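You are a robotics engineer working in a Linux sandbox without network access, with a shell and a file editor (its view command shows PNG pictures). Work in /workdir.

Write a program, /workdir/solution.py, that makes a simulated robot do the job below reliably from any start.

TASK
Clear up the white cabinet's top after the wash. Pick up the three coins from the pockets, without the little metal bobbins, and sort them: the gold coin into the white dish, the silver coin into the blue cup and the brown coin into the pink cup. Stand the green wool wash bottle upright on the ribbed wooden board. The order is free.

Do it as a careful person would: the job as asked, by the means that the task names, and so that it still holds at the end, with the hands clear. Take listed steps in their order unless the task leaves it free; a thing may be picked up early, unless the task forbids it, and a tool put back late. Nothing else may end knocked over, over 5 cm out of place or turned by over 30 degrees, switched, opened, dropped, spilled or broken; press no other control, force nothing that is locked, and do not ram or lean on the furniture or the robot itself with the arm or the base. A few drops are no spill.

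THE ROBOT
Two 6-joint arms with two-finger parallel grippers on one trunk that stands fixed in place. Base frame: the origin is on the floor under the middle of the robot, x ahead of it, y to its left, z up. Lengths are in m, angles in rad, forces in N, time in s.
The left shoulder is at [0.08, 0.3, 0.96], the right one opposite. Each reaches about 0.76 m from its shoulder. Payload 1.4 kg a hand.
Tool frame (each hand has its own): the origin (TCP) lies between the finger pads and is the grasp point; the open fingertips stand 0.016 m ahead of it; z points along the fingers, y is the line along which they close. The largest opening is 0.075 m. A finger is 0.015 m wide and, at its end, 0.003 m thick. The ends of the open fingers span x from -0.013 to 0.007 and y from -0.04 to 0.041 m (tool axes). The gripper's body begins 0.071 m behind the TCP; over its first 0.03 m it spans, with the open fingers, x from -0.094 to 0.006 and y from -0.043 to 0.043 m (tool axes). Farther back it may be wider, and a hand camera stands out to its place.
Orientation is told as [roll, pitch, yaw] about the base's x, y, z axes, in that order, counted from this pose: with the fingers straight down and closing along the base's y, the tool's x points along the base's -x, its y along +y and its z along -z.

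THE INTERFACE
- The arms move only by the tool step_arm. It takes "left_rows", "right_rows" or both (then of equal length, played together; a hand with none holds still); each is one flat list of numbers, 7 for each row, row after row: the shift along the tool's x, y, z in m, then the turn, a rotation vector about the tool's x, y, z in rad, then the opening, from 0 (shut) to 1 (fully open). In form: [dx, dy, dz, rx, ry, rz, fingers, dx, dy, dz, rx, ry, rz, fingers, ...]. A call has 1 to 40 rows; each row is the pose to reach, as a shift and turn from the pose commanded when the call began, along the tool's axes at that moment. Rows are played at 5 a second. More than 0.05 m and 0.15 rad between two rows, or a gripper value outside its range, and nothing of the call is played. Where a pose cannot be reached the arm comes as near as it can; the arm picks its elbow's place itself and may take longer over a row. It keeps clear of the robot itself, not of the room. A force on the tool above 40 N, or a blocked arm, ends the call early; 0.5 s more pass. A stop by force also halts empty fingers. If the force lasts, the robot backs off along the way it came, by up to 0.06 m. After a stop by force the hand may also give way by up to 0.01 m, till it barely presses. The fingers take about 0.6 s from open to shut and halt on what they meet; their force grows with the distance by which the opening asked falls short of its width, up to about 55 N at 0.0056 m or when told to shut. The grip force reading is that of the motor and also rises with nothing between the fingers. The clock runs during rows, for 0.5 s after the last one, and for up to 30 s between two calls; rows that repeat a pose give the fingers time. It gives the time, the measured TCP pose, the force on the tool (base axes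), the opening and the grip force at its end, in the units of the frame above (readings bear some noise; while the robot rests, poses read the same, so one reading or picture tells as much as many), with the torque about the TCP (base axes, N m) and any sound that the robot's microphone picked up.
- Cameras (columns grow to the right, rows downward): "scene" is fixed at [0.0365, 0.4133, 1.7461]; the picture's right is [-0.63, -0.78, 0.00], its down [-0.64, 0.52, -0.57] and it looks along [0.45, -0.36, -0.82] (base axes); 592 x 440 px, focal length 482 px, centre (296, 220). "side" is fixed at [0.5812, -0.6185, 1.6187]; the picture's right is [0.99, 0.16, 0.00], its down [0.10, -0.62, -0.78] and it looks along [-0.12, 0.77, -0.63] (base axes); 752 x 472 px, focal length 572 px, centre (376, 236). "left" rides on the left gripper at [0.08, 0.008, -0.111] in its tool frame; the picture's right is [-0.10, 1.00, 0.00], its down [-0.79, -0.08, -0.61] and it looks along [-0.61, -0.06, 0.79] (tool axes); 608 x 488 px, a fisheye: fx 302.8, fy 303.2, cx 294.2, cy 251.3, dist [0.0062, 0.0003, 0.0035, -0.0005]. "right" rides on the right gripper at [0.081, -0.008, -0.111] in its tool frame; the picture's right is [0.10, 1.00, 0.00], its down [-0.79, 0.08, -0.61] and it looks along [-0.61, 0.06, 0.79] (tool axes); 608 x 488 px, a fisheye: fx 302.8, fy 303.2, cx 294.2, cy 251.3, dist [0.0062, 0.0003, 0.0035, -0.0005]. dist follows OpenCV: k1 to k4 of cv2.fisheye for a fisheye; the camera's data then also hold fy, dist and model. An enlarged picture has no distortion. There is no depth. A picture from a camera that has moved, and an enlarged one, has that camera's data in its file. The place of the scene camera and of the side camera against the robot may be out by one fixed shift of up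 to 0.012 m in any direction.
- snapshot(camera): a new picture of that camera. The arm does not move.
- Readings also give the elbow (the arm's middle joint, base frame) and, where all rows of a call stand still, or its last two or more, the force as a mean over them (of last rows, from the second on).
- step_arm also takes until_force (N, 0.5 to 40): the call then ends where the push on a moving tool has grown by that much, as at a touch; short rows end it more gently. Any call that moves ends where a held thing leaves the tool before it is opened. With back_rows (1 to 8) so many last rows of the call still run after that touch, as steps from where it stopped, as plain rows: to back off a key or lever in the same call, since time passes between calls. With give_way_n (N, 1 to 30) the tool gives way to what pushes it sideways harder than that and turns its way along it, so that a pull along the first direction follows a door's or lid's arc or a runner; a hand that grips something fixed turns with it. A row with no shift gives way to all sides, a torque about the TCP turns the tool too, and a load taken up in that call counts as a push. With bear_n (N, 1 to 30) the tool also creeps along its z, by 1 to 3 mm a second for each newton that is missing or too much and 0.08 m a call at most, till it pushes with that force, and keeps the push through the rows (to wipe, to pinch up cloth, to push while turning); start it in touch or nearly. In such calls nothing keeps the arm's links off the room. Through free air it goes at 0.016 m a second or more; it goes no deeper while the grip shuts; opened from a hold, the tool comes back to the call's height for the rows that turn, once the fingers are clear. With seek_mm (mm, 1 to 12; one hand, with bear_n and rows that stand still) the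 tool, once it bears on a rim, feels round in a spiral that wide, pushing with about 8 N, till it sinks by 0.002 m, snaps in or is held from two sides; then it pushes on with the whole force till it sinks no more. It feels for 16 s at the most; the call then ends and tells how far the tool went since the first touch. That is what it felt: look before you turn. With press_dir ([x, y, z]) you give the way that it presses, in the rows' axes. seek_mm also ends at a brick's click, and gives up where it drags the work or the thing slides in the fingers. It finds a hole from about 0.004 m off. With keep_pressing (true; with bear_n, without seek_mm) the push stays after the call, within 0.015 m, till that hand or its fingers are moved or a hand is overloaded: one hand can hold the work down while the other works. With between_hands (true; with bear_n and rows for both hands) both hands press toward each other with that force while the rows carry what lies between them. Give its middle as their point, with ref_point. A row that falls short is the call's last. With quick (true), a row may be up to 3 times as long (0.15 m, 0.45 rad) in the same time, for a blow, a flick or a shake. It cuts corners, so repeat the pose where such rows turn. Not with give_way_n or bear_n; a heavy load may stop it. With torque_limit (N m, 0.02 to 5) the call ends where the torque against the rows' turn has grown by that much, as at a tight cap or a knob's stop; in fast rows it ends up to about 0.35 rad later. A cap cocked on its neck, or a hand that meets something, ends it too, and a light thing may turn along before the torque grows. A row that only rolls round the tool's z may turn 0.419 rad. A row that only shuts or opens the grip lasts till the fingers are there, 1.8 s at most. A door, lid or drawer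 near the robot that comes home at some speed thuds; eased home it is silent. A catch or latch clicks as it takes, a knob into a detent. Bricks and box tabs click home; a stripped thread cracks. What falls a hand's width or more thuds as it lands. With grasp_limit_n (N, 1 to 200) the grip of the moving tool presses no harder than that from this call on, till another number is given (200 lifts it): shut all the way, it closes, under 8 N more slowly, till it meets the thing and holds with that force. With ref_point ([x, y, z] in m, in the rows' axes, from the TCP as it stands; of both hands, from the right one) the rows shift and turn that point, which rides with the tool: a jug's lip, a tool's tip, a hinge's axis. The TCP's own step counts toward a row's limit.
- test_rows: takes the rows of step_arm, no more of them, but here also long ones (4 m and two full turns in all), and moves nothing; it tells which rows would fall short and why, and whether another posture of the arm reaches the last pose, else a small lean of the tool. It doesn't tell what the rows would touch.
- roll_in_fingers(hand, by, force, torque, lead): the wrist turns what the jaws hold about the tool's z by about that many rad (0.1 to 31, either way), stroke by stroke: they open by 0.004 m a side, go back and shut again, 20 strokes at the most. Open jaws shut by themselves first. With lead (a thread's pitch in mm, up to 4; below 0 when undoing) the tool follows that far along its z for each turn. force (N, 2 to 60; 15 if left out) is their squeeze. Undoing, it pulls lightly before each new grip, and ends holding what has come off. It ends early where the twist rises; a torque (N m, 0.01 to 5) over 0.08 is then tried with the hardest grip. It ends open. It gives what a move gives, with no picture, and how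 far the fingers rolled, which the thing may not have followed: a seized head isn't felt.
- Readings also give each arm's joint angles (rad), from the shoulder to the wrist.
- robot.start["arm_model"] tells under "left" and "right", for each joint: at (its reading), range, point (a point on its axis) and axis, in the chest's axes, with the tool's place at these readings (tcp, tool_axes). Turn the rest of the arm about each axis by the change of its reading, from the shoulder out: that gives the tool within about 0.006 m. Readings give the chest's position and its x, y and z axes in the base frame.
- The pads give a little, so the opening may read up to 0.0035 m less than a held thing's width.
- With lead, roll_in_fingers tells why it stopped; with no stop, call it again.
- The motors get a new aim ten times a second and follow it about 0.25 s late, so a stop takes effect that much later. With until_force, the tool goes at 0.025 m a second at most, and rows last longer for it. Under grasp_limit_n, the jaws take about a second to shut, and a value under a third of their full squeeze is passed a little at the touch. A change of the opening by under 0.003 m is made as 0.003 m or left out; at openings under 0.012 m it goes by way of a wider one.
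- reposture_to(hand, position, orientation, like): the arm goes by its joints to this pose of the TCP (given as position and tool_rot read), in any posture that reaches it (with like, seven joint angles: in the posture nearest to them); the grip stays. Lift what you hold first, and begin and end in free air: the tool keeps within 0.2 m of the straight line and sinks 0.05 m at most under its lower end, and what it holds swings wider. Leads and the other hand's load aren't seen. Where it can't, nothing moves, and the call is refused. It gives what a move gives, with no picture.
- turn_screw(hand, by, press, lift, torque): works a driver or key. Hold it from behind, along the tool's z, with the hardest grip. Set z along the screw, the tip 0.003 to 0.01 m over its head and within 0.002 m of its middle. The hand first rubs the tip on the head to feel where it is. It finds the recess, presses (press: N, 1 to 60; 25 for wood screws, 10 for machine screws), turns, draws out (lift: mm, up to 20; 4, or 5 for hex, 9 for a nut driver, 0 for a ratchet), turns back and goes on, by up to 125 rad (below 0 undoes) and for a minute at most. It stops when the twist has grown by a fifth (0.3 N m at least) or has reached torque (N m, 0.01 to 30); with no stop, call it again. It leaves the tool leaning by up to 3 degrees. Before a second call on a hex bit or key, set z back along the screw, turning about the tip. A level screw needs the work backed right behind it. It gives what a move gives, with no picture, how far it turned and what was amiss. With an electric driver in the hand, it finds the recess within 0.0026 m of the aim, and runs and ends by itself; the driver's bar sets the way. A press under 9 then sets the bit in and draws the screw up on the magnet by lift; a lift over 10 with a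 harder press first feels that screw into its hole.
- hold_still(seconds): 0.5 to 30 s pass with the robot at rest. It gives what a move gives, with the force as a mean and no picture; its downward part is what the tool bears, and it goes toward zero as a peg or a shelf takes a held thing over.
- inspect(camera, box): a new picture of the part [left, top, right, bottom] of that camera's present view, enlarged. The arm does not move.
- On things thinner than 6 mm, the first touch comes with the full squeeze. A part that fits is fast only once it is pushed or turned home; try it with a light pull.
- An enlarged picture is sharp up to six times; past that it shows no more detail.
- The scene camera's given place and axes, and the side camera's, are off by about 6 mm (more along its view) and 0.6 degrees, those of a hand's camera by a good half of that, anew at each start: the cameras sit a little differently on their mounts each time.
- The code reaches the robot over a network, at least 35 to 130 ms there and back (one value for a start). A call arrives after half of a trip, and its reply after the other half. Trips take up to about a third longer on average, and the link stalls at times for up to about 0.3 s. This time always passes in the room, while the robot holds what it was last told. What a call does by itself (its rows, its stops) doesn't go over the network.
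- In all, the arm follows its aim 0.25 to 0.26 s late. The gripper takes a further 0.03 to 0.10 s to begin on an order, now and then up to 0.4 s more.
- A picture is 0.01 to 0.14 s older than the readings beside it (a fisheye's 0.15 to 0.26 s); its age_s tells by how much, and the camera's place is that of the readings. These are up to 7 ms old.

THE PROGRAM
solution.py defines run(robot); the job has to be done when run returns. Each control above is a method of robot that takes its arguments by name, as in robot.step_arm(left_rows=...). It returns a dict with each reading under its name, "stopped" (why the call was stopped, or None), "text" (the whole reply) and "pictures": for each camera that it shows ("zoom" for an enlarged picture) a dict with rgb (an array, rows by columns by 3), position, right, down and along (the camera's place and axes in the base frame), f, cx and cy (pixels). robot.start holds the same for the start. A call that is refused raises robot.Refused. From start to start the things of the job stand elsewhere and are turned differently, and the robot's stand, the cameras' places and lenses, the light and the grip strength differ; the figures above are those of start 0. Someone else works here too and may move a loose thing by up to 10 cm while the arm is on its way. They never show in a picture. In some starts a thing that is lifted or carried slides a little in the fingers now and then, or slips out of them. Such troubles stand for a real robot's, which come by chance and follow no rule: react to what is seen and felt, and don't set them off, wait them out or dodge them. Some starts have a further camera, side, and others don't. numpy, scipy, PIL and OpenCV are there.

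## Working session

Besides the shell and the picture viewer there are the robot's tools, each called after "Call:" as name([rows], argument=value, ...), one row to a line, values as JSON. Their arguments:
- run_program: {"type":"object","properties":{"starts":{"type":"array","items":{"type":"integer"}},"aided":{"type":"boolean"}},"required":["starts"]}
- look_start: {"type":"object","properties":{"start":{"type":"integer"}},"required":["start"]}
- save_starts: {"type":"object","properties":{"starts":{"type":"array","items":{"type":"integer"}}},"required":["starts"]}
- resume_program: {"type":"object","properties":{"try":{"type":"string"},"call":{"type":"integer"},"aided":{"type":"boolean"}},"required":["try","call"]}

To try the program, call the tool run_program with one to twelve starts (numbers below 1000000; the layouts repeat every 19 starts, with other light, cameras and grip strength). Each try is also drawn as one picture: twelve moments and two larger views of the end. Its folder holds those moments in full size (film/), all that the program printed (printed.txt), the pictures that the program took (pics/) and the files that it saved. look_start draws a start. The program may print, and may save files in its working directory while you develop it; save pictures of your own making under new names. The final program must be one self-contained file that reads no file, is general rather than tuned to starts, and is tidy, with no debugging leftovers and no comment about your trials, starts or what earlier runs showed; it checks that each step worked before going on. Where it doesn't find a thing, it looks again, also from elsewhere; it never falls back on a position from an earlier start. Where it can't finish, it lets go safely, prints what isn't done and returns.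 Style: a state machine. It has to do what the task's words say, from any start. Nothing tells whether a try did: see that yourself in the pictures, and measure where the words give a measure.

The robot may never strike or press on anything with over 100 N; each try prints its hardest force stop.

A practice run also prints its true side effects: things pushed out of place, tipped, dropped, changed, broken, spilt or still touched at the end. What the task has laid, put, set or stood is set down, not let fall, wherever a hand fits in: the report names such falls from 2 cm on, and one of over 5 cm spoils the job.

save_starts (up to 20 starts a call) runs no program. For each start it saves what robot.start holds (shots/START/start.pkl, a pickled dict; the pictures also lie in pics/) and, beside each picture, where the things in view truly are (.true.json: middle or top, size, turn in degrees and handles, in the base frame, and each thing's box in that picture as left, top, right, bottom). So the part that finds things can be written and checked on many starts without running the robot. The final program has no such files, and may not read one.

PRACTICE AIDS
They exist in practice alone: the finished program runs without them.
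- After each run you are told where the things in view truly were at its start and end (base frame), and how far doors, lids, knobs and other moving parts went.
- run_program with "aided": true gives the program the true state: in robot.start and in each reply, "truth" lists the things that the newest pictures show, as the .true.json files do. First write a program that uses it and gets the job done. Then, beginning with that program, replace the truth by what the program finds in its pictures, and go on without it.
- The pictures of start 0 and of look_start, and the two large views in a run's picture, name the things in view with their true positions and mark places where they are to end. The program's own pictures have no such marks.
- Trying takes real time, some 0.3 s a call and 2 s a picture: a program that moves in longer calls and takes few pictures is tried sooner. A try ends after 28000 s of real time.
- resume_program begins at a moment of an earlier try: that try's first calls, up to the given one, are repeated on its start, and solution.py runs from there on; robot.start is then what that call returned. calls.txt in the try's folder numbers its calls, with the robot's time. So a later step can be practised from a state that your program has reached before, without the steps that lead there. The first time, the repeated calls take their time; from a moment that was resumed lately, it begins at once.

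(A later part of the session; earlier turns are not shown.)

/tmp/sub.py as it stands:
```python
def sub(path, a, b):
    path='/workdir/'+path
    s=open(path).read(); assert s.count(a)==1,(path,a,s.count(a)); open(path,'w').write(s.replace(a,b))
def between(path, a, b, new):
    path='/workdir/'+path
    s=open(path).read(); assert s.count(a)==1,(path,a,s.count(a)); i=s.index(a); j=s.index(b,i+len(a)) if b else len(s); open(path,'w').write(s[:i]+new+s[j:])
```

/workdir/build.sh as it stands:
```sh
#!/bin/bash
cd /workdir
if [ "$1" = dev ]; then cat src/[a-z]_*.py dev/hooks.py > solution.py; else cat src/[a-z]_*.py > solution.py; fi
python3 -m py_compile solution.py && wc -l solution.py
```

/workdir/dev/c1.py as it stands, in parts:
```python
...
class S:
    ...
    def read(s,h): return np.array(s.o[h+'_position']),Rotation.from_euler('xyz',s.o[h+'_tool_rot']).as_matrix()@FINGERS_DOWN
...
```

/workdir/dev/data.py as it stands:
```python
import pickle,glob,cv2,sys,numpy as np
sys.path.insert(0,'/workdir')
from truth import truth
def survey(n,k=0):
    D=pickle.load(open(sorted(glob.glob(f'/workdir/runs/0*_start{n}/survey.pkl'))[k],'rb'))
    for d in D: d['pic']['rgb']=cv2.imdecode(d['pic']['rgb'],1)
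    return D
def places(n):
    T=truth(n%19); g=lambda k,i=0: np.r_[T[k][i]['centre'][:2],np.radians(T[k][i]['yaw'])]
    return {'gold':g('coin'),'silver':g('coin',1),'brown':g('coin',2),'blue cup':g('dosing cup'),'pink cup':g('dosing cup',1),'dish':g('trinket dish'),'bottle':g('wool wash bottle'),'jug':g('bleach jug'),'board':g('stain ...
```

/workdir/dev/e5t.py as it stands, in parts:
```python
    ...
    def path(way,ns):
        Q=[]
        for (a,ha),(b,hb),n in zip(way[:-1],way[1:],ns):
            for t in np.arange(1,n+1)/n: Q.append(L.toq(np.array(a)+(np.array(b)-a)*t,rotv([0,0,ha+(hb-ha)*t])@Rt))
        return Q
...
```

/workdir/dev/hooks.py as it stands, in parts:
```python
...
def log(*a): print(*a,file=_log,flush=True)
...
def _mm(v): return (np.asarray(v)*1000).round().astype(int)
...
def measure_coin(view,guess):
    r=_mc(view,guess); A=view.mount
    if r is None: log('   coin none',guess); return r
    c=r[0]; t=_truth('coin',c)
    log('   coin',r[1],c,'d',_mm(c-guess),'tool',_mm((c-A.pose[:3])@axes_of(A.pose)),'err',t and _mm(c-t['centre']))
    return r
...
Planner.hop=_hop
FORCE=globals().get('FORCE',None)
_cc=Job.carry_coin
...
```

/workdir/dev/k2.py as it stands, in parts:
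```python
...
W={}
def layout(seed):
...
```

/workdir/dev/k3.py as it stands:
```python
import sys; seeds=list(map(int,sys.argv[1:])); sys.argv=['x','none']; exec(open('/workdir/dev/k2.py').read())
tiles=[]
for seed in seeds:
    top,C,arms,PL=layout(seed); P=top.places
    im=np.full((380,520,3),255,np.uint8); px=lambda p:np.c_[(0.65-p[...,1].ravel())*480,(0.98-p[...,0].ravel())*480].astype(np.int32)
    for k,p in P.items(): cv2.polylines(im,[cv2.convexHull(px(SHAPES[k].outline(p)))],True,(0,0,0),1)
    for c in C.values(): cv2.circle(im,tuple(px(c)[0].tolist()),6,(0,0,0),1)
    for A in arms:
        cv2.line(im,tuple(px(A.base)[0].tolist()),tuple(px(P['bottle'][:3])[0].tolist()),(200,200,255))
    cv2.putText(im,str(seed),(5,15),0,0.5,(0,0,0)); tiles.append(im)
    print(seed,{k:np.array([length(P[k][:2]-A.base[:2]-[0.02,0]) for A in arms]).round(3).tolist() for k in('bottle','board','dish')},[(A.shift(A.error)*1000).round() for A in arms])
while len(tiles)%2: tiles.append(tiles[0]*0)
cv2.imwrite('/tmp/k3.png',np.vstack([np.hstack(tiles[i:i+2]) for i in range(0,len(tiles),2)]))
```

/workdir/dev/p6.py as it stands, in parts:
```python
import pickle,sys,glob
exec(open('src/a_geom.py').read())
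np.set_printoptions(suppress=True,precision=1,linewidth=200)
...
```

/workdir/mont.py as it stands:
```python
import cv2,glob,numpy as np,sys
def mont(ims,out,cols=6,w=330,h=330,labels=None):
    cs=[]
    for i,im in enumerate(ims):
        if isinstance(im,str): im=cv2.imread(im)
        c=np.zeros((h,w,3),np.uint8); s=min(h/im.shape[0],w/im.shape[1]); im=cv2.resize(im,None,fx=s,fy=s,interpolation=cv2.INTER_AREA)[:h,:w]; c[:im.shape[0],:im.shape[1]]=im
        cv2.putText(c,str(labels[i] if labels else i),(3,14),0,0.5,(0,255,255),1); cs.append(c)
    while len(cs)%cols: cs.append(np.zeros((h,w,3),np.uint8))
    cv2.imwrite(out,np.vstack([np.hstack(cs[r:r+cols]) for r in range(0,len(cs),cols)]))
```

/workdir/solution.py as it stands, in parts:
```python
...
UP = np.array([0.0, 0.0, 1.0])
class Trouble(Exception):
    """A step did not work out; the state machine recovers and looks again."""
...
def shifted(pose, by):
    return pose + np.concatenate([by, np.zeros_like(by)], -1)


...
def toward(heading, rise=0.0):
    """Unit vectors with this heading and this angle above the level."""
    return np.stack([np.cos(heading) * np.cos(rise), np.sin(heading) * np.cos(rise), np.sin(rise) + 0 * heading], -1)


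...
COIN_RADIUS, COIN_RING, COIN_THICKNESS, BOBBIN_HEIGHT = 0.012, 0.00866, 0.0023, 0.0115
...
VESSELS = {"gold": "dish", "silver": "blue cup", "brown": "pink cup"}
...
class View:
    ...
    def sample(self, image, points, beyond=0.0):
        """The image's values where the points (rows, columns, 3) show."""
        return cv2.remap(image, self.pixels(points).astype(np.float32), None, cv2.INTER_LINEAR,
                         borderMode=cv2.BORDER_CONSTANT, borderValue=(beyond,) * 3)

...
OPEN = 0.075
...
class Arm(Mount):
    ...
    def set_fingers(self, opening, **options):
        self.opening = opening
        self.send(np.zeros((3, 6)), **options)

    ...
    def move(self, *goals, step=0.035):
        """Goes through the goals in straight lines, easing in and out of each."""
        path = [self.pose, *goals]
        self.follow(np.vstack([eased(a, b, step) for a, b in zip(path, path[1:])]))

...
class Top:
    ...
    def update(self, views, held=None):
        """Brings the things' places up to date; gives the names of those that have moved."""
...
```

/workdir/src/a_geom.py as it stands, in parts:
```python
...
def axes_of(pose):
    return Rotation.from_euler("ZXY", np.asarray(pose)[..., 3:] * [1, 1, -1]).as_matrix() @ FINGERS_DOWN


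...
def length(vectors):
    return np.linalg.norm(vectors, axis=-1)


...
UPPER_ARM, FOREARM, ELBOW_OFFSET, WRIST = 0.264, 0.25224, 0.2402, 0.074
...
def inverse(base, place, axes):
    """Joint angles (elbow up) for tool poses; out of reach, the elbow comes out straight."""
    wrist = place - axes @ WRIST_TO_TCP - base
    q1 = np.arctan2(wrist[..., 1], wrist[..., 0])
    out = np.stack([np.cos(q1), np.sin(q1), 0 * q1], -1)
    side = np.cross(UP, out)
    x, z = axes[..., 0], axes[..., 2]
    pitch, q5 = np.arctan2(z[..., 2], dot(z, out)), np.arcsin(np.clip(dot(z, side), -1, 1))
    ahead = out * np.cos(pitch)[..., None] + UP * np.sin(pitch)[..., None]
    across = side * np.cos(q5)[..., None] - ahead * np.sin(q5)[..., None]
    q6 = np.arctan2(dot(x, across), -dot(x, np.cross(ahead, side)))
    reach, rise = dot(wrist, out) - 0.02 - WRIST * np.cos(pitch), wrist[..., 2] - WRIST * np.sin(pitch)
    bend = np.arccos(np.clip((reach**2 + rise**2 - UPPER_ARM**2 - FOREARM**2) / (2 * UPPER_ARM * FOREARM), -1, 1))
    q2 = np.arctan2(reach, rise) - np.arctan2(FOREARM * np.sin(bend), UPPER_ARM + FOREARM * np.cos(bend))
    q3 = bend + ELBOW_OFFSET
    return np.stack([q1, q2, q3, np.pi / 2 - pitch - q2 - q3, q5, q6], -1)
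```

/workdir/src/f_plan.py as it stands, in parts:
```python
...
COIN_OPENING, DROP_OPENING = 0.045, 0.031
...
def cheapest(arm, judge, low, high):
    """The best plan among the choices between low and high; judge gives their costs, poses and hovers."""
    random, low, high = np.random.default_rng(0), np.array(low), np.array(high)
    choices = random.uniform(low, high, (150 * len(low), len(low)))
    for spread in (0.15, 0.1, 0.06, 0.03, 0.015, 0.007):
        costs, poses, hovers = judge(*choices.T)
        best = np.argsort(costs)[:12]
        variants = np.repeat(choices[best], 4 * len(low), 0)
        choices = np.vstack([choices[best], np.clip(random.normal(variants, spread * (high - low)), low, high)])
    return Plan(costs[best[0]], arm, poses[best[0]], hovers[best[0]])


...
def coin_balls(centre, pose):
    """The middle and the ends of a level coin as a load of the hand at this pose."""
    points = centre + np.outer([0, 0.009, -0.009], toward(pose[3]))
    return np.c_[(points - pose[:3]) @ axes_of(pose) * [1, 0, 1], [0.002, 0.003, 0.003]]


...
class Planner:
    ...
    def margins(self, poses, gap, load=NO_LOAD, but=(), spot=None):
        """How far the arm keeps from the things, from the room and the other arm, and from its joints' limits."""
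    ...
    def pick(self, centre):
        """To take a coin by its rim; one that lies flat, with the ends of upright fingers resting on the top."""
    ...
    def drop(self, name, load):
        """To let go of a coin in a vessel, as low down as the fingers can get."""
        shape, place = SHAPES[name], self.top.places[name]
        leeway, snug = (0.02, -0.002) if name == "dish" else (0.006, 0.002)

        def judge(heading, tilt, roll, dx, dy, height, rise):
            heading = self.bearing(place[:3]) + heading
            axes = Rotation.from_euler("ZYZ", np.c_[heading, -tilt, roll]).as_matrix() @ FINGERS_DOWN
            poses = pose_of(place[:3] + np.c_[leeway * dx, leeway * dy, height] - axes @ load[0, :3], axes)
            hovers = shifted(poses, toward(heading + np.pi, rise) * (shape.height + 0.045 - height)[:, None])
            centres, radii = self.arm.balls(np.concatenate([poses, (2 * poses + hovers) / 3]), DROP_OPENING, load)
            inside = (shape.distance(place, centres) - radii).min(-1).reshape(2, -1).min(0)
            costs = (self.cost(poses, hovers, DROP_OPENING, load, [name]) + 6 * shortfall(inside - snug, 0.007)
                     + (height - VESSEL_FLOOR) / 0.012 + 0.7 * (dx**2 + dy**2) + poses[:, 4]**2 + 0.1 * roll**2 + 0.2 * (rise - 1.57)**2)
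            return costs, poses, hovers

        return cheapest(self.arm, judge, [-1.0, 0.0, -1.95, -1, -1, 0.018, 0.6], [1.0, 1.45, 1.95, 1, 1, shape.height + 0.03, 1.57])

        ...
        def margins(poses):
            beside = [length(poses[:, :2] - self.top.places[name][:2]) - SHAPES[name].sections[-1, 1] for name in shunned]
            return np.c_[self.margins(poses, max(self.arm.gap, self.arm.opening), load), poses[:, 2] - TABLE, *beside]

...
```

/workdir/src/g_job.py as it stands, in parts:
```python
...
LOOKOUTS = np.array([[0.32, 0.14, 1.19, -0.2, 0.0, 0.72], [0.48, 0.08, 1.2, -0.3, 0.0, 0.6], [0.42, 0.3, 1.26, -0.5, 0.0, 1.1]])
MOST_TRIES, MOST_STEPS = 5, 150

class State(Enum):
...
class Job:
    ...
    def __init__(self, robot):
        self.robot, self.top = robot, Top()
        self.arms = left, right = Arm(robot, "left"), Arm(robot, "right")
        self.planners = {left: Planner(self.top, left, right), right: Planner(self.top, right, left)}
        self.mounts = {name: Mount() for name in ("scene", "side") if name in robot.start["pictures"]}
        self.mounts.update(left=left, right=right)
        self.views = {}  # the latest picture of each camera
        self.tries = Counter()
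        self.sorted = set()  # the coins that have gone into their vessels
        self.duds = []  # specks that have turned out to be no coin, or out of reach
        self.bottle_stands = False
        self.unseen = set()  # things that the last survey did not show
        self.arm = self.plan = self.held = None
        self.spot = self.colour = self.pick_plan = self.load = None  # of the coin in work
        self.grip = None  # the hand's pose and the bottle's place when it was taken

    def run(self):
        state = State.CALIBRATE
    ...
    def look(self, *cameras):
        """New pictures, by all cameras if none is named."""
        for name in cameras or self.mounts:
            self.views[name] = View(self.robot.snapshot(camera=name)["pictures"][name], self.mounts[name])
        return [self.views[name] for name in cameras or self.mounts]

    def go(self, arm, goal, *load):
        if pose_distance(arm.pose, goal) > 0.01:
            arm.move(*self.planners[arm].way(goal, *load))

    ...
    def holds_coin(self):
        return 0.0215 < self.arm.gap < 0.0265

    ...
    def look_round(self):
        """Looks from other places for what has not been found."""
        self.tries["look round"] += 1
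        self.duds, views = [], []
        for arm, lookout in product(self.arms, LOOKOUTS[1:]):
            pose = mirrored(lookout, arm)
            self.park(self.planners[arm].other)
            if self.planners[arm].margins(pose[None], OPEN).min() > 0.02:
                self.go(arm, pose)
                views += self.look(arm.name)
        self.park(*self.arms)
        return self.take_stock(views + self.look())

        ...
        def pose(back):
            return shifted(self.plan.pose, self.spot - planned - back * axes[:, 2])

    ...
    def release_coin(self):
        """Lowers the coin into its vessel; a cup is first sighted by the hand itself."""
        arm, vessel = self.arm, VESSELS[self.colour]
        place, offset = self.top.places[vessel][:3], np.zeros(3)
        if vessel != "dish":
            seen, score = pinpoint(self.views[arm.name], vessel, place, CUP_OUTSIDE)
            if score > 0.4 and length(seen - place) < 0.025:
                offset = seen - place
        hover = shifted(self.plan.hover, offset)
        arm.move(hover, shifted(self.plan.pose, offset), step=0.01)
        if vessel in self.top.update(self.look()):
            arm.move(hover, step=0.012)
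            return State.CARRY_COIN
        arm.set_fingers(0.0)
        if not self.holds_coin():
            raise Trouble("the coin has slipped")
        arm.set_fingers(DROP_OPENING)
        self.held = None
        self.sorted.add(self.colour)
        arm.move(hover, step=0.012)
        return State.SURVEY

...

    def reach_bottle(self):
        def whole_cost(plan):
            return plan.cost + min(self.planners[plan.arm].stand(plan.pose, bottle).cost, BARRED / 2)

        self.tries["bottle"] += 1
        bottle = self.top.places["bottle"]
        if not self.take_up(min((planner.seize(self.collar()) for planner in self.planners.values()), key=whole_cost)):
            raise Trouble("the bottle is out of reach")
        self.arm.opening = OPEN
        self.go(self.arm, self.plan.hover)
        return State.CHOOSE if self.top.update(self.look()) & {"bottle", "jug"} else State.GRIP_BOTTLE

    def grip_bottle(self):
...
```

```bash
cd /workdir && tail -1 /tmp/k2a.txt; python3 dev/k3.py 221 241 236 161; cat > /tmp/t.py <<'EOF'
import sys; sys.argv=['x','none']; exec(open('/workdir/dev/k2.py').read())
import inspect as I
src=open('/workdir/src/f_plan.py').read()
for name,(a,b) in dict(base=('xx','xx'),high=('shape.height + 0.03, 1.57','shape.height + 0.08, 1.57'),many=('150 * len(low)','1500 * len(low)'),tilt=('[1.0, 1.45, 1.95','[1.3, 1.6, 1.95')).items():
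    exec(src.replace(a,b)); W.clear()
    for seed in (89,221,241,13,183):
        top,C,arms,PL=layout(seed); p=PL[1]; a=p.pick(C['gold']); L=coin_balls(C['gold'],a.pose); b=p.drop('dish',L)
        print(name,seed,'%.1f'%b.cost,b.pose[3:],((b.pose[:3]+axes_of(b.pose)@L[0,:3]-top.places['dish'][:3])*1000).round(),p.margins(b.pose[None],DROP_OPENING,L,['dish'])*1000)
EOF
python3 /tmp/t.py
```

```text
236 (shallow) bottle BARRED [215.   2. 280.   1.] 0
221 {'bottle': [0.671, 0.799], 'board': [0.378, 0.652], 'dish': [0.815, 0.714]} [array([-21.,   3.,   1.]), array([-20.,  -6.,   7.])]
241 {'bottle': [0.679, 0.807], 'board': [0.525, 0.76], 'dish': [0.742, 0.721]} [array([11., -1.,  1.]), array([14.,  1.,  4.])]
236 {'bottle': [0.748, 0.833], 'board': [0.353, 0.652], 'dish': [0.794, 0.601]} [array([-15.,  -2.,   5.]), array([19., -0., -3.])]
161 {'bottle': [0.751, 0.903], 'board': [0.354, 0.607], 'dish': [0.733, 0.636]} [array([-14.,   5.,   2.]), array([ 6.,  0., -4.])]
base 89 281.4 [-0.47  0.   -0.  ] [ 1. -1. 21.] [[ 30.72  60.56 -20.04]]
base 221 281.3 [ 1.01 -0.01  0.11] [ 4.  1. 22.] [[ 39.58  61.14 -20.  ]]
base 241 281.4 [-0.66  0.   -0.  ] [ 0. -0. 21.] [[ 30.38  60.52 -20.04]]
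base 13 7.2 [-0.69  0.73  0.95] [-19.  18.  53.] [[18.92 27.25 25.48]]
base 183 6.1 [-1.76  1.1  -0.39] [-11.  -4.  52.] [[29.95 33.82 23.4 ]]
high 89 7.0 [ 1.9  -1.14 -0.27] [-3. 10. 51.] [[20.8  35.38 20.27]]
high 221 9.4 [-0.87  1.26  0.52] [  7. -20.  60.] [[16.49 40.06 13.38]]
high 241 6.8 [-1.19  1.13 -0.25] [-13. -20.  45.] [[22.34 30.9  27.3 ]]
high 13 7.0 [-0.68  0.79  1.01] [-14.  19.  64.] [[24.38 30.65 29.9 ]]
high 183 5.9 [-1.82  1.06 -0.4 ] [-8. -7. 46.] [[29.62 29.43 17.32]]
many 89 6.2 [ 1.94 -1.11 -0.33] [-12.  11.  46.] [[22.44 29.93 27.8 ]]
many 221 9.6 [-1.46  1.21 -0.36] [-18. -19.  53.] [[16.14 28.38  9.31]]
many 241 6.8 [-1.3   1.16 -0.3 ] [ -6. -20.  48.] [[21.23 29.52 33.04]]
many 13 6.6 [ 1.9  -1.08 -0.34] [-20.  13.  44.] [[20.59 29.6  29.87]]
many 183 5.8 [-1.74  1.04 -0.35] [-20.  -8.  42.] [[30.25 29.61 23.62]]
tilt 89 7.3 [ 1.84 -1.18 -0.39] [-18.  -4.  53.] [[21.65 29.48 27.7 ]]
tilt 221 281.3 [ 0.24 -0.    0.09] [ 1. -2. 22.] [[ 38.93  55.97 -20.  ]]
tilt 241 6.9 [-1.3   1.16 -0.36] [ -8. -19.  50.] [[23.24 28.6  27.61]]
tilt 13 8.2 [ 1.64 -1.19 -0.26] [-19.  -7.  49.] [[16.41 30.17 21.41]]
tilt 183 6.4 [ 1.09 -0.84  0.92] [-20. -17.  49.] [[25.03 25.47 23.38]]
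```

```bash
cd /workdir && python3 - <<'EOF'
exec(open('/tmp/sub.py').read())
f='src/a_geom.py'
sub(f,'''    bend = np.arccos(np.clip((reach**2 + rise**2 - UPPER_ARM**2 - FOREARM**2) / (2 * UPPER_ARM * FOREARM), -1, 1))
''','''    cosine = (reach**2 + rise**2 - UPPER_ARM**2 - FOREARM**2) / (2 * UPPER_ARM * FOREARM)
    bend = np.arccos(np.clip(cosine, -1, 1)) - np.maximum(cosine - 1, 0)
''')
sub(f,'out of reach, the elbow comes out straight.','the farther out of reach, the more the elbow is overstretched.')
EOF
export OMP_NUM_THREADS=1; python3 dev/k2.py 89 221 241 236 161 54 76 37 13 183; (timeout 480 python3 dev/k2.py 400:600:2 > /tmp/k2a.txt 2>&1 &) ; timeout 480 python3 dev/k2.py 401:600:2 > /tmp/k2b.txt 2>&1; sleep 5; cat /tmp/k2a.txt /tmp/k2b.txt | tr '\n' ';'
```

```text
241 gold high 44
236 (shallow) bottle BARRED [215.   2. 491.   1.] 0
161 bottle BARRED [ 323.    1. 1660.    0.] 1
54 (shallow)
76 (shallow) bottle BARRED [ 313.    0. 2085.    1.] 8
37 (shallow) bottle BARRED [ 306.    1. 1751.  223.] 8
408 (shallow);424 (shallow);452 (shallow);468 gold high 43;480 (shallow);437 (shallow);463 (shallow);465 (shallow);493 bottle BARRED [ 298.    1. 1806.    0.] 1;
```

```bash
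cd /workdir && python3 - <<'EOF'
import sys; sys.path.insert(0,'dev')
from lib import *
import re
out=[]
for d in sorted(glob.glob('runs/02[5-9]*')+glob.glob('runs/03*')):
    L=open(d+'/log.txt').read()
    g=re.findall(r'fingers 0.000: gap 0.07\d+ -> (\S+) at \[([^\]]*)\]',L); r=re.findall(r'fingers 0.075: gap (\S+) -> \S+ at \[([^\]]*)\]',L)
    if g and r:
        a=np.array(g[-1][1].split(),float); b=np.array(r[-1][1].split(),float); out.append('%s:%+.0f'%(d[6:8]+d[14:],1000*(b[2]-a[2]-0.018)))
print(' '.join(out))
# coins: place in the hand at grip and at release
out=[]
for d in sorted(glob.glob('runs/02[5-8]*')+glob.glob('runs/03[12]*')):
    L=open(d+'/log.txt').read()
    F=re.findall(r'fingers 0.000: gap (\S+) -> 0.02\d+ at \[([^\]]*)\] .*-> \(\[([^\]]*)\], (\d+)\)',L); o=[]
    for a,b in zip(F,F[1:]):
        if float(a[0])>0.04 and float(b[0])<0.03:
            h=[(np.array(x[2].split(','),float)-np.array(x[1].split(),float)[:3])@axes_of(np.array(x[1].split(),float)) for x in(a,b)]
            o.append('%.0f'%(1000*length((h[1]-h[0])[[0,2]])))
    out.append(d[6:8]+d[14:]+':'+','.join(o))
print(' '.join(out))
EOF
```

```text
2557:-5 2658:-3 2661:-5 2663:+3 2759:-5 2762:-1 2764:-5 2765:-4 2766:-3 2767:-4 2770:-4 2860:-2 2868:-5 2869:-2 2871:-4 2872:-3 2873:+0 2874:-2 2875:-2 2965:-3 2969:-3 3065:-2 3069:-2 3176:-3 3177:-2 3178:-2 3179:-2 3180:-3 3181:-2 3182:+4 3183:+1 3184:-5 3185:-3 3186:-1 3187:+3 3260:-2 3286:-2 3288:-3 3289:-3 3290:-1 3291:-4 3292:-1 3293:-2 3294:-3 3295:-3
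2557:3,4,4 2558:1,2,2 2561:2,2,4 2563:1,4 2658:2,1,1 2661:2,2,3 2663:4,1,2 2759:3,1,5 2760:5,3,1 2762:1,1,1 2764:1,1,1 2765:4,4,2 2766:2,5,1 2767:2,1,1 2770:3,2,2 2860:5,2,2 2868:3,2,3 2869:1,2 2871:1,3,2 2872:1,2,2 2873:1,1,3 2874:2,1,3 2875:0,1,3 3176:3,4,2 3177:8,2,5 3178:1,2,2 3179:2,2,1 3180:3,3,5 3181:1,2,4 3182:2,0,2 3183:2,3,1 3184:3,5,2 3185:5,3,3 3186:1,1,2 3187:1,3,1 3260:7,1,1 3286:2,2,0 3288:2,3,4 3289:4,0,1 3290:2,3,1 3291:3,3,4 3292:2,3,1 3293:0,2,2 3294:1,1,1 3295:2,2,3
```

```bash
cd /workdir && cat > /tmp/e5.py <<'EOF'
exec(open('/tmp/sub.py').read())
g='src/g_job.py'
sub(g,'MOST_TRIES, MOST_STEPS = 5, 150','MOST_TRIES, MOST_STEPS = 7, 200')
sub(g,'''        self.go(self.arm, self.plan.hover)
        return State.CHOOSE if self.top.update(self.look()) & {"bottle", "jug"} else State.GRIP_BOTTLE
''','''        afar = shifted(self.plan.hover, -0.11 * toward(self.plan.hover[3]))
        clear = self.planners[self.arm].margins(afar[None], OPEN).min() > 0.02
        for stop in [afar] * int(clear) + [self.plan.hover]:
            self.go(self.arm, stop)
            if self.top.update(self.look()) & {"bottle", "jug"}:
                return State.CHOOSE
        return State.GRIP_BOTTLE
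''')
sub(g,'''    def reach_bottle(self):
''','''    def reach_bottle(self):
        """Comes up to the bottle in stages, seeing at each that it still stands where it did."""
''')
sub(g,'''        self.held = None
        self.sorted.add(self.colour)
        arm.move(hover, step=0.012)
        return State.SURVEY
''','''        arm.move(hover, step=0.012)
        arm.set_fingers(0.0)
        if self.holds_coin():
            raise Trouble("the coin has stayed in the fingers")
        self.held = None
        self.sorted.add(self.colour)  # unless the survey finds it on the top again
        return State.SURVEY
''')
sub(g,'''        self.duds, views = [], []
''','''        views = []
        if VESSELS.keys() - self.sorted:
            self.duds = []
''')
h='dev/hooks.py'
sub(h,'''FORCE=globals()''','''_cco=coin_colour; _HS={}
def coin_colour(view,centre):
    near = toward(np.arctan2(*(view.place - centre)[1::-1]) + np.linspace(-0.9, 0.9, 25))
    rim = view.sample(view.rgb, centre + near * COIN_RADIUS - UP * COIN_THICKNESS * np.linspace(0.3, 0.65, 3)[:, None, None])
    _HS[tuple(centre)]=cv2.cvtColor(np.median(rim, (0, 1), keepdims=True), cv2.COLOR_RGB2HSV)[0, 0]
    return _cco(view,centre)
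SHIFT=[]
def _wrap_shift(name):
    f=getattr(Job,name)
    def g(self):
        for e in SHIFT:
            if e[0]==name and (len(e)<4 or e[3]==self.colour):
                SHIFT.remove(e); log('   SHIFT',e)
                if e[1]=='spot': self.spot=self.spot+np.r_[e[2],0]
                else: self.top.places[e[1]]=self.top.places[e[1]]+np.r_[e[2],0,0]
                if name in('grip_coin','release_coin'): self.plan=self.plan._replace(pose=shifted(self.plan.pose,np.r_[e[2],0]),hover=shifted(self.plan.hover,np.r_[e[2],0]))
                break
        return f(self)
    setattr(Job,name,g)
for _s in State: _wrap_shift(_s.name.lower())
FORCE=globals()''')
sub(h,"'err',t and _mm(c-t['centre']))","'err',t and _mm(c-t['centre']),'hsv',_HS.get(tuple(c)))")
EOF
python3 /tmp/e5.py; ./build.sh dev; cat >> solution.py <<'EOF'
SHIFT=[('reach_coin','spot',(-0.045,0.03)),('carry_coin','dish',(-0.03,-0.07),'gold'),('release_coin','dish',(-0.02,-0.05),'gold'),('grip_coin','spot',(-0.035,-0.03),'silver'),('carry_coin','pink cup',(-0.05,0.04),'brown'),('release_coin','blue cup',(-0.015,-0.02),'silver'),
('reach_bottle','bottle',(-0.05,-0.06)),('carry_bottle','board',(0.02,-0.07))]
EOF
```

```text
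1526 solution.py
```

Call:
run_program(starts=[96,97,98], aided=true)

```text
start 96: the program ran to its end; ended at 338 s after 231 calls; force stops 0; side effects: none; picture: runs/033_start96/film.png
truly, at the start (base frame, m): coin middle [0.46, -0.115, 0.883], turned -90.0 degrees; trinket dish middle [0.504, -0.23, 0.882], turned 19.0 degrees; coin middle [0.44, -0.035, 0.883], turned -90.0 degrees; dosing cup middle [0.512, 0.019, 0.901], turned 74.0 degrees; coin middle [0.44, 0.045, 0.883], turned -90.0 degrees; dosing cup middle [0.454, 0.103, 0.901], turned 91.0 degrees; wool wash bottle middle [0.805, 0.112, 0.993], turned -175.0 degrees; stain board middle [0.455, 0.299, 0.879], turned -173.0 degrees; steel bobbin middle [0.46, -0.115, 0.876], turned -90.0 degrees; bobbin middle [0.44, 0.045, 0.876], turned -90.0 degrees; steel bobbin middle [0.44, -0.035, 0.876], turned -90.0 degrees; washer cancel button middle [0.33, 0.614, 0.75], slid to -0.0 (shut 0.0, open 0.004); bleach jug middle [0.62, 0.369, 1.053], turned -90.0 degrees; washer start button middle [0.33, 0.662, 0.75], slid to -0.0 (shut 0.0, open 0.004); butane regulator middle [0.587, 0.295, 0.609], turned to 0.0 degrees (shut 90.0, open 0.0); limescale remover bottle middle [0.533, -0.147, 0.555], turned -91.0 degrees
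truly, at the end (base frame, m): coin middle [0.472, -0.287, 0.871], turned -82.0 degrees; trinket dish middle [0.503, -0.23, 0.882], turned 19.0 degrees; coin middle [0.506, 0.022, 0.875], turned -109.0 degrees; dosing cup middle [0.512, 0.02, 0.901], turned 74.0 degrees; dosing cup middle [0.454, 0.103, 0.901], turned 91.0 degrees; wool wash bottle middle [0.45, 0.313, 1.011], turned -177.0 degrees; stain board middle [0.455, 0.299, 0.879], turned -173.0 degrees; wool wash bottle cap middle [0.445, 0.312, 1.146], turned -177.0 degrees; steel bobbin middle [0.46, -0.115, 0.876], turned -90.0 degrees; bobbin middle [0.44, 0.045, 0.876], turned -90.0 degrees; steel bobbin middle [0.44, -0.035, 0.876], turned -90.0 degrees; bleach jug cap middle [0.62, 0.37, 1.227], turned -90.0 degrees; bleach jug middle [0.62, 0.369, 1.053], turned -90.0 degrees
truly, parts that move: washer cancel button slides from 0 (shut) to 4 (open) mm: -0 at the start, -0 to -0 on the way, -0 at the end; washer start button slides from 0 (shut) to 4 (open) mm: -0 at the start, -0 to -0 on the way, -0 at the end; butane regulator turns from 90 (shut) to 0 (open) degrees: 0 at the start, 0 to 0 on the way, 0 at the end; washer wall switch turns from -7 (shut) to 7 (open) degrees: 7 at the start, 7 to 7 on the way, 7 at the end
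GRIP_COIN: the fingers have not met the coin's rim
GRIP_COIN: the coin has been moved

start 97: the program ran to its end; ended at 330 s after 228 calls; force stops 0; side effects: none; picture: runs/033_start97/film.png
truly, at the start (base frame, m): coin middle [0.523, -0.1, 0.883], turned -90.0 degrees; trinket dish middle [0.626, -0.121, 0.882], turned -101.0 degrees; coin middle [0.503, -0.02, 0.883], turned -90.0 degrees; dosing cup middle [0.703, -0.003, 0.901], turned -22.0 degrees; coin middle [0.503, 0.06, 0.883], turned -90.0 degrees; dosing cup middle [0.603, 0.11, 0.901], turned -90.0 degrees; wool wash bottle middle [0.76, 0.239, 0.993], turned 140.0 degrees; stain board middle [0.588, 0.243, 0.879], turned -103.0 degrees; steel bobbin middle [0.523, -0.1, 0.876], turned -90.0 degrees; bobbin middle [0.503, 0.06, 0.876], turned -90.0 degrees; steel bobbin middle [0.503, -0.02, 0.876], turned -90.0 degrees; bleach jug middle [0.72, 0.469, 1.053], turned -90.0 degrees; butane regulator middle [0.687, 0.395, 0.609], turned to 0.0 degrees (shut 90.0, open 0.0); wool wash bottle cap middle [0.757, 0.242, 1.128], turned 140.0 degrees; vinegar bottle middle [0.641, 0.149, 0.575], turned -88.0 degrees; washer cancel button middle [0.43, 0.714, 0.75], slid to -0.0 (shut 0.0, open 0.004)
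truly, at the end (base frame, m): coin middle [0.62, -0.108, 0.879], turned -90.0 degrees; trinket dish middle [0.627, -0.117, 0.882], turned -94.0 degrees; coin middle [0.705, -0.009, 0.875], turned -171.0 degrees; dosing cup middle [0.701, -0.001, 0.901], turned -20.0 degrees; dosing cup middle [0.603, 0.109, 0.901], turned -90.0 degrees; wool wash bottle middle [0.587, 0.245, 1.011], turned 138.0 degrees; stain board middle [0.588, 0.243, 0.879], turned -103.0 degrees; wool wash bottle cap middle [0.583, 0.248, 1.146], turned 138.0 degrees; bobbin middle [0.503, 0.06, 0.876], turned -90.0 degrees; steel bobbin middle [0.523, -0.1, 0.876], turned -90.0 degrees; steel bobbin middle [0.503, -0.02, 0.876], turned -90.0 degrees
truly, parts that move: butane regulator turns from 90 (shut) to 0 (open) degrees: 0 at the start, 0 to 0 on the way, 0 at the end; washer cancel button slides from 0 (shut) to 4 (open) mm: -0 at the start, -0 to -0 on the way, -0 at the end; washer wall switch turns from -7 (shut) to 7 (open) degrees: 7 at the start, 7 to 7 on the way, 7 at the end
GRIP_COIN: the fingers have not met the coin's rim

start 98: the program ran to its end; ended at 339 s after 215 calls; force stops 0; side effects: none; picture: runs/033_start98/film.png
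truly, at the start (base frame, m): coin middle [0.46, 0.019, 0.883], turned -90.0 degrees; trinket dish middle [0.574, -0.118, 0.882], turned 112.0 degrees; coin middle [0.44, 0.099, 0.883], turned -90.0 degrees; dosing cup middle [0.544, 0.154, 0.901], turned -114.0 degrees; coin middle [0.44, 0.179, 0.883], turned -90.0 degrees; dosing cup middle [0.587, 0.273, 0.901], turned -57.0 degrees; wool wash bottle middle [0.771, 0.161, 0.993], turned -111.0 degrees; stain board middle [0.436, 0.467, 0.879], turned -35.0 degrees; bobbin middle [0.44, 0.179, 0.876], turned -90.0 degrees; steel bobbin middle [0.44, 0.099, 0.876], turned -90.0 degrees; steel bobbin middle [0.46, 0.019, 0.876], turned -90.0 degrees; bleach jug middle [0.62, 0.469, 1.053], turned -90.0 degrees; butane regulator middle [0.587, 0.395, 0.609], turned to 0.0 degrees (shut 90.0, open 0.0); vinegar bottle middle [0.541, 0.149, 0.575], turned -88.0 degrees; washer cancel button middle [0.33, 0.714, 0.75], slid to -0.0 (shut 0.0, open 0.004)
truly, at the end (base frame, m): coin middle [0.573, -0.118, 0.879], turned -88.0 degrees; trinket dish middle [0.575, -0.115, 0.882], turned 116.0 degrees; coin middle [0.54, 0.149, 0.875], turned -109.0 degrees; dosing cup middle [0.544, 0.154, 0.901], turned -114.0 degrees; dosing cup middle [0.587, 0.273, 0.901], turned -57.0 degrees; wool wash bottle middle [0.431, 0.464, 1.011], turned -102.0 degrees; stain board middle [0.436, 0.467, 0.879], turned -35.0 degrees; wool wash bottle cap middle [0.43, 0.46, 1.146], turned -102.0 degrees; bobbin middle [0.44, 0.179, 0.876], turned -90.0 degrees; steel bobbin middle [0.44, 0.099, 0.876], turned -90.0 degrees; steel bobbin middle [0.46, 0.019, 0.876], turned -90.0 degrees; bleach jug cap middle [0.62, 0.47, 1.227],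 turned -90.0 degrees; bleach jug middle [0.62, 0.469, 1.053], turned -90.0 degrees
truly, parts that move: butane regulator turns from 90 (shut) to 0 (open) degrees: 0 at the start, 0 to 0 on the way, 0 at the end; washer cancel button slides from 0 (shut) to 4 (open) mm: -0 at the start, -0 to -0 on the way, -0 at the end; hot tap turns from 0 (shut) to 120 (open) degrees: 0 at the start, 0 to 0 on the way, 0 at the end; washer wall switch turns from -7 (shut) to 7 (open) degrees: 7 at the start, 7 to 7 on the way, 7 at the end
GRIP_COIN: the fingers have not met the coin's rim
```

```bash
cd /workdir && ls && python3 dev/sum.py 033 | head -120
```

```text
__pycache__
build.sh
dev
m0.png
m1.png
mont.py
pics
runs
shots
show.py
solution.py
src
src_old
start0
truth.py
033_start96 h[-1 1 0] -> [-1 1 0] 0 
   [CARRY_COIN call 35 moved {'pink cup': ([0.45, 0.102], '[-4 -1]')}] r:brown 0.941>0.875 | h[0 -2 1] -> [-2 -1 -2] 1 
   [CARRY_COIN call 74 moved {'dish': ([0.502, -0.232], '[-2 -2]')}] r:gold 0.898>0.881 | 
   [SURVEY call 93 moved {'dish': ([0.5, -0.23], '[-3  0]')}] h[-2 -1 -1] -> [-2 -1 -1] 0 
   [GRIP_COIN call 104 !! Trouble("the fingers have not met the coin's rim")] 
   [GRIP_COIN call 130 !! Trouble('the coin has been moved')] 
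   [GRIP_COIN call 130 !! Trouble('the coin has been moved')] h[-3 -1 -1] -> [0 -1 -1] 1 
   [RELEASE_COIN call 168 moved {'blue cup': ([0.51, 0.018], '[-2 -2]')}] r:silver 0.942>0.875 | 
   [REACH_BOTTLE call 193 moved {'bottle': ([0.798, 0.112], '[-7  0]')}] B 2.7  tilt 1.856 h[0 0 1] -> [0 0 1] 0 gap 0.0476 hop 12 lift 46 
   [CARRY_BOTTLE call 214 moved {'board': ([0.451, 0.296], '[-4 -3]')}] hop 4 lift 29 
   [SURVEY call 226 moved {'bottle': ([0.444, 0.311], '[-6 -2]')}] END 231 337.7
033_start97 h[0 2 -1] -> [1 0 0] 1 
   [CARRY_COIN call 46 moved {'pink cup': ([0.605, 0.111], '[2 1]')}] l:brown 0.944>0.875 | h[-1 -2 0] -> [-1 -1 -2] 1 
   [CARRY_COIN call 85 moved {'dish': ([0.626, -0.12], '[0 1]')}] 
   [RELEASE_COIN call 95 moved {'dish': ([0.626, -0.114], '[-1  2]')}] r:gold 0.895>0.879 | h[-5 0 -2] -> [-1 0 -2] 1 
   [GRIP_COIN call 126 !! Trouble("the fingers have not met the coin's rim")] h[0 -1 -1] -> [0 -1 -1] 0 
   [RELEASE_COIN call 165 moved {'blue cup': ([0.704, -0.003], '[1 0]')}] r:silver 0.95>0.875 | 
   [REACH_BOTTLE call 190 moved {'bottle': ([0.765, 0.24], '[5 1]')}] B 0.0  tilt 1.65 h[-2 0 0] -> [-2 0 0] 0 gap 0.0473 hop 8 lift 49 
   [CARRY_BOTTLE call 211 moved {'board': ([0.59, 0.246], '[2 3]')}] hop 6 lift 32 END 228 329.3
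033_start98 h[1 0 -1] -> [1 0 -1] 0 
   [CARRY_COIN call 35 moved {'dish': ([0.576, -0.124], '[ 2 -6]')}] 
   [RELEASE_COIN call 45 moved {'dish': ([0.576, -0.12], '[ 1 -5]')}] r:gold 0.895>0.879 | h[1 -1 0] -> [1 -1 0] 0 
   [CARRY_COIN call 84 moved {'pink cup': ([0.588, 0.27], '[ 1 -3]')}] l:brown 0.94>0.875 | h[-1 1 0] -> [-1 1 0] 0 
   [GRIP_COIN call 114 !! Trouble("the fingers have not met the coin's rim")] h[0 1 1] -> [0 1 1] 0 
   [RELEASE_COIN call 152 moved {'blue cup': ([0.545, 0.15], '[ 1 -4]')}] l:silver 0.944>0.875 | 
   [REACH_BOTTLE call 177 moved {'bottle': ([0.774, 0.156], '[ 3 -5]')}] B 0.1  tilt 1.772 h[-2 1 0] -> [-2 1 0] 0 gap 0.0468 hop 14 lift 92 
   [CARRY_BOTTLE call 198 moved {'board': ([0.437, 0.462], '[ 1 -5]')}] hop 5 lift 31 END 215 338.4
```

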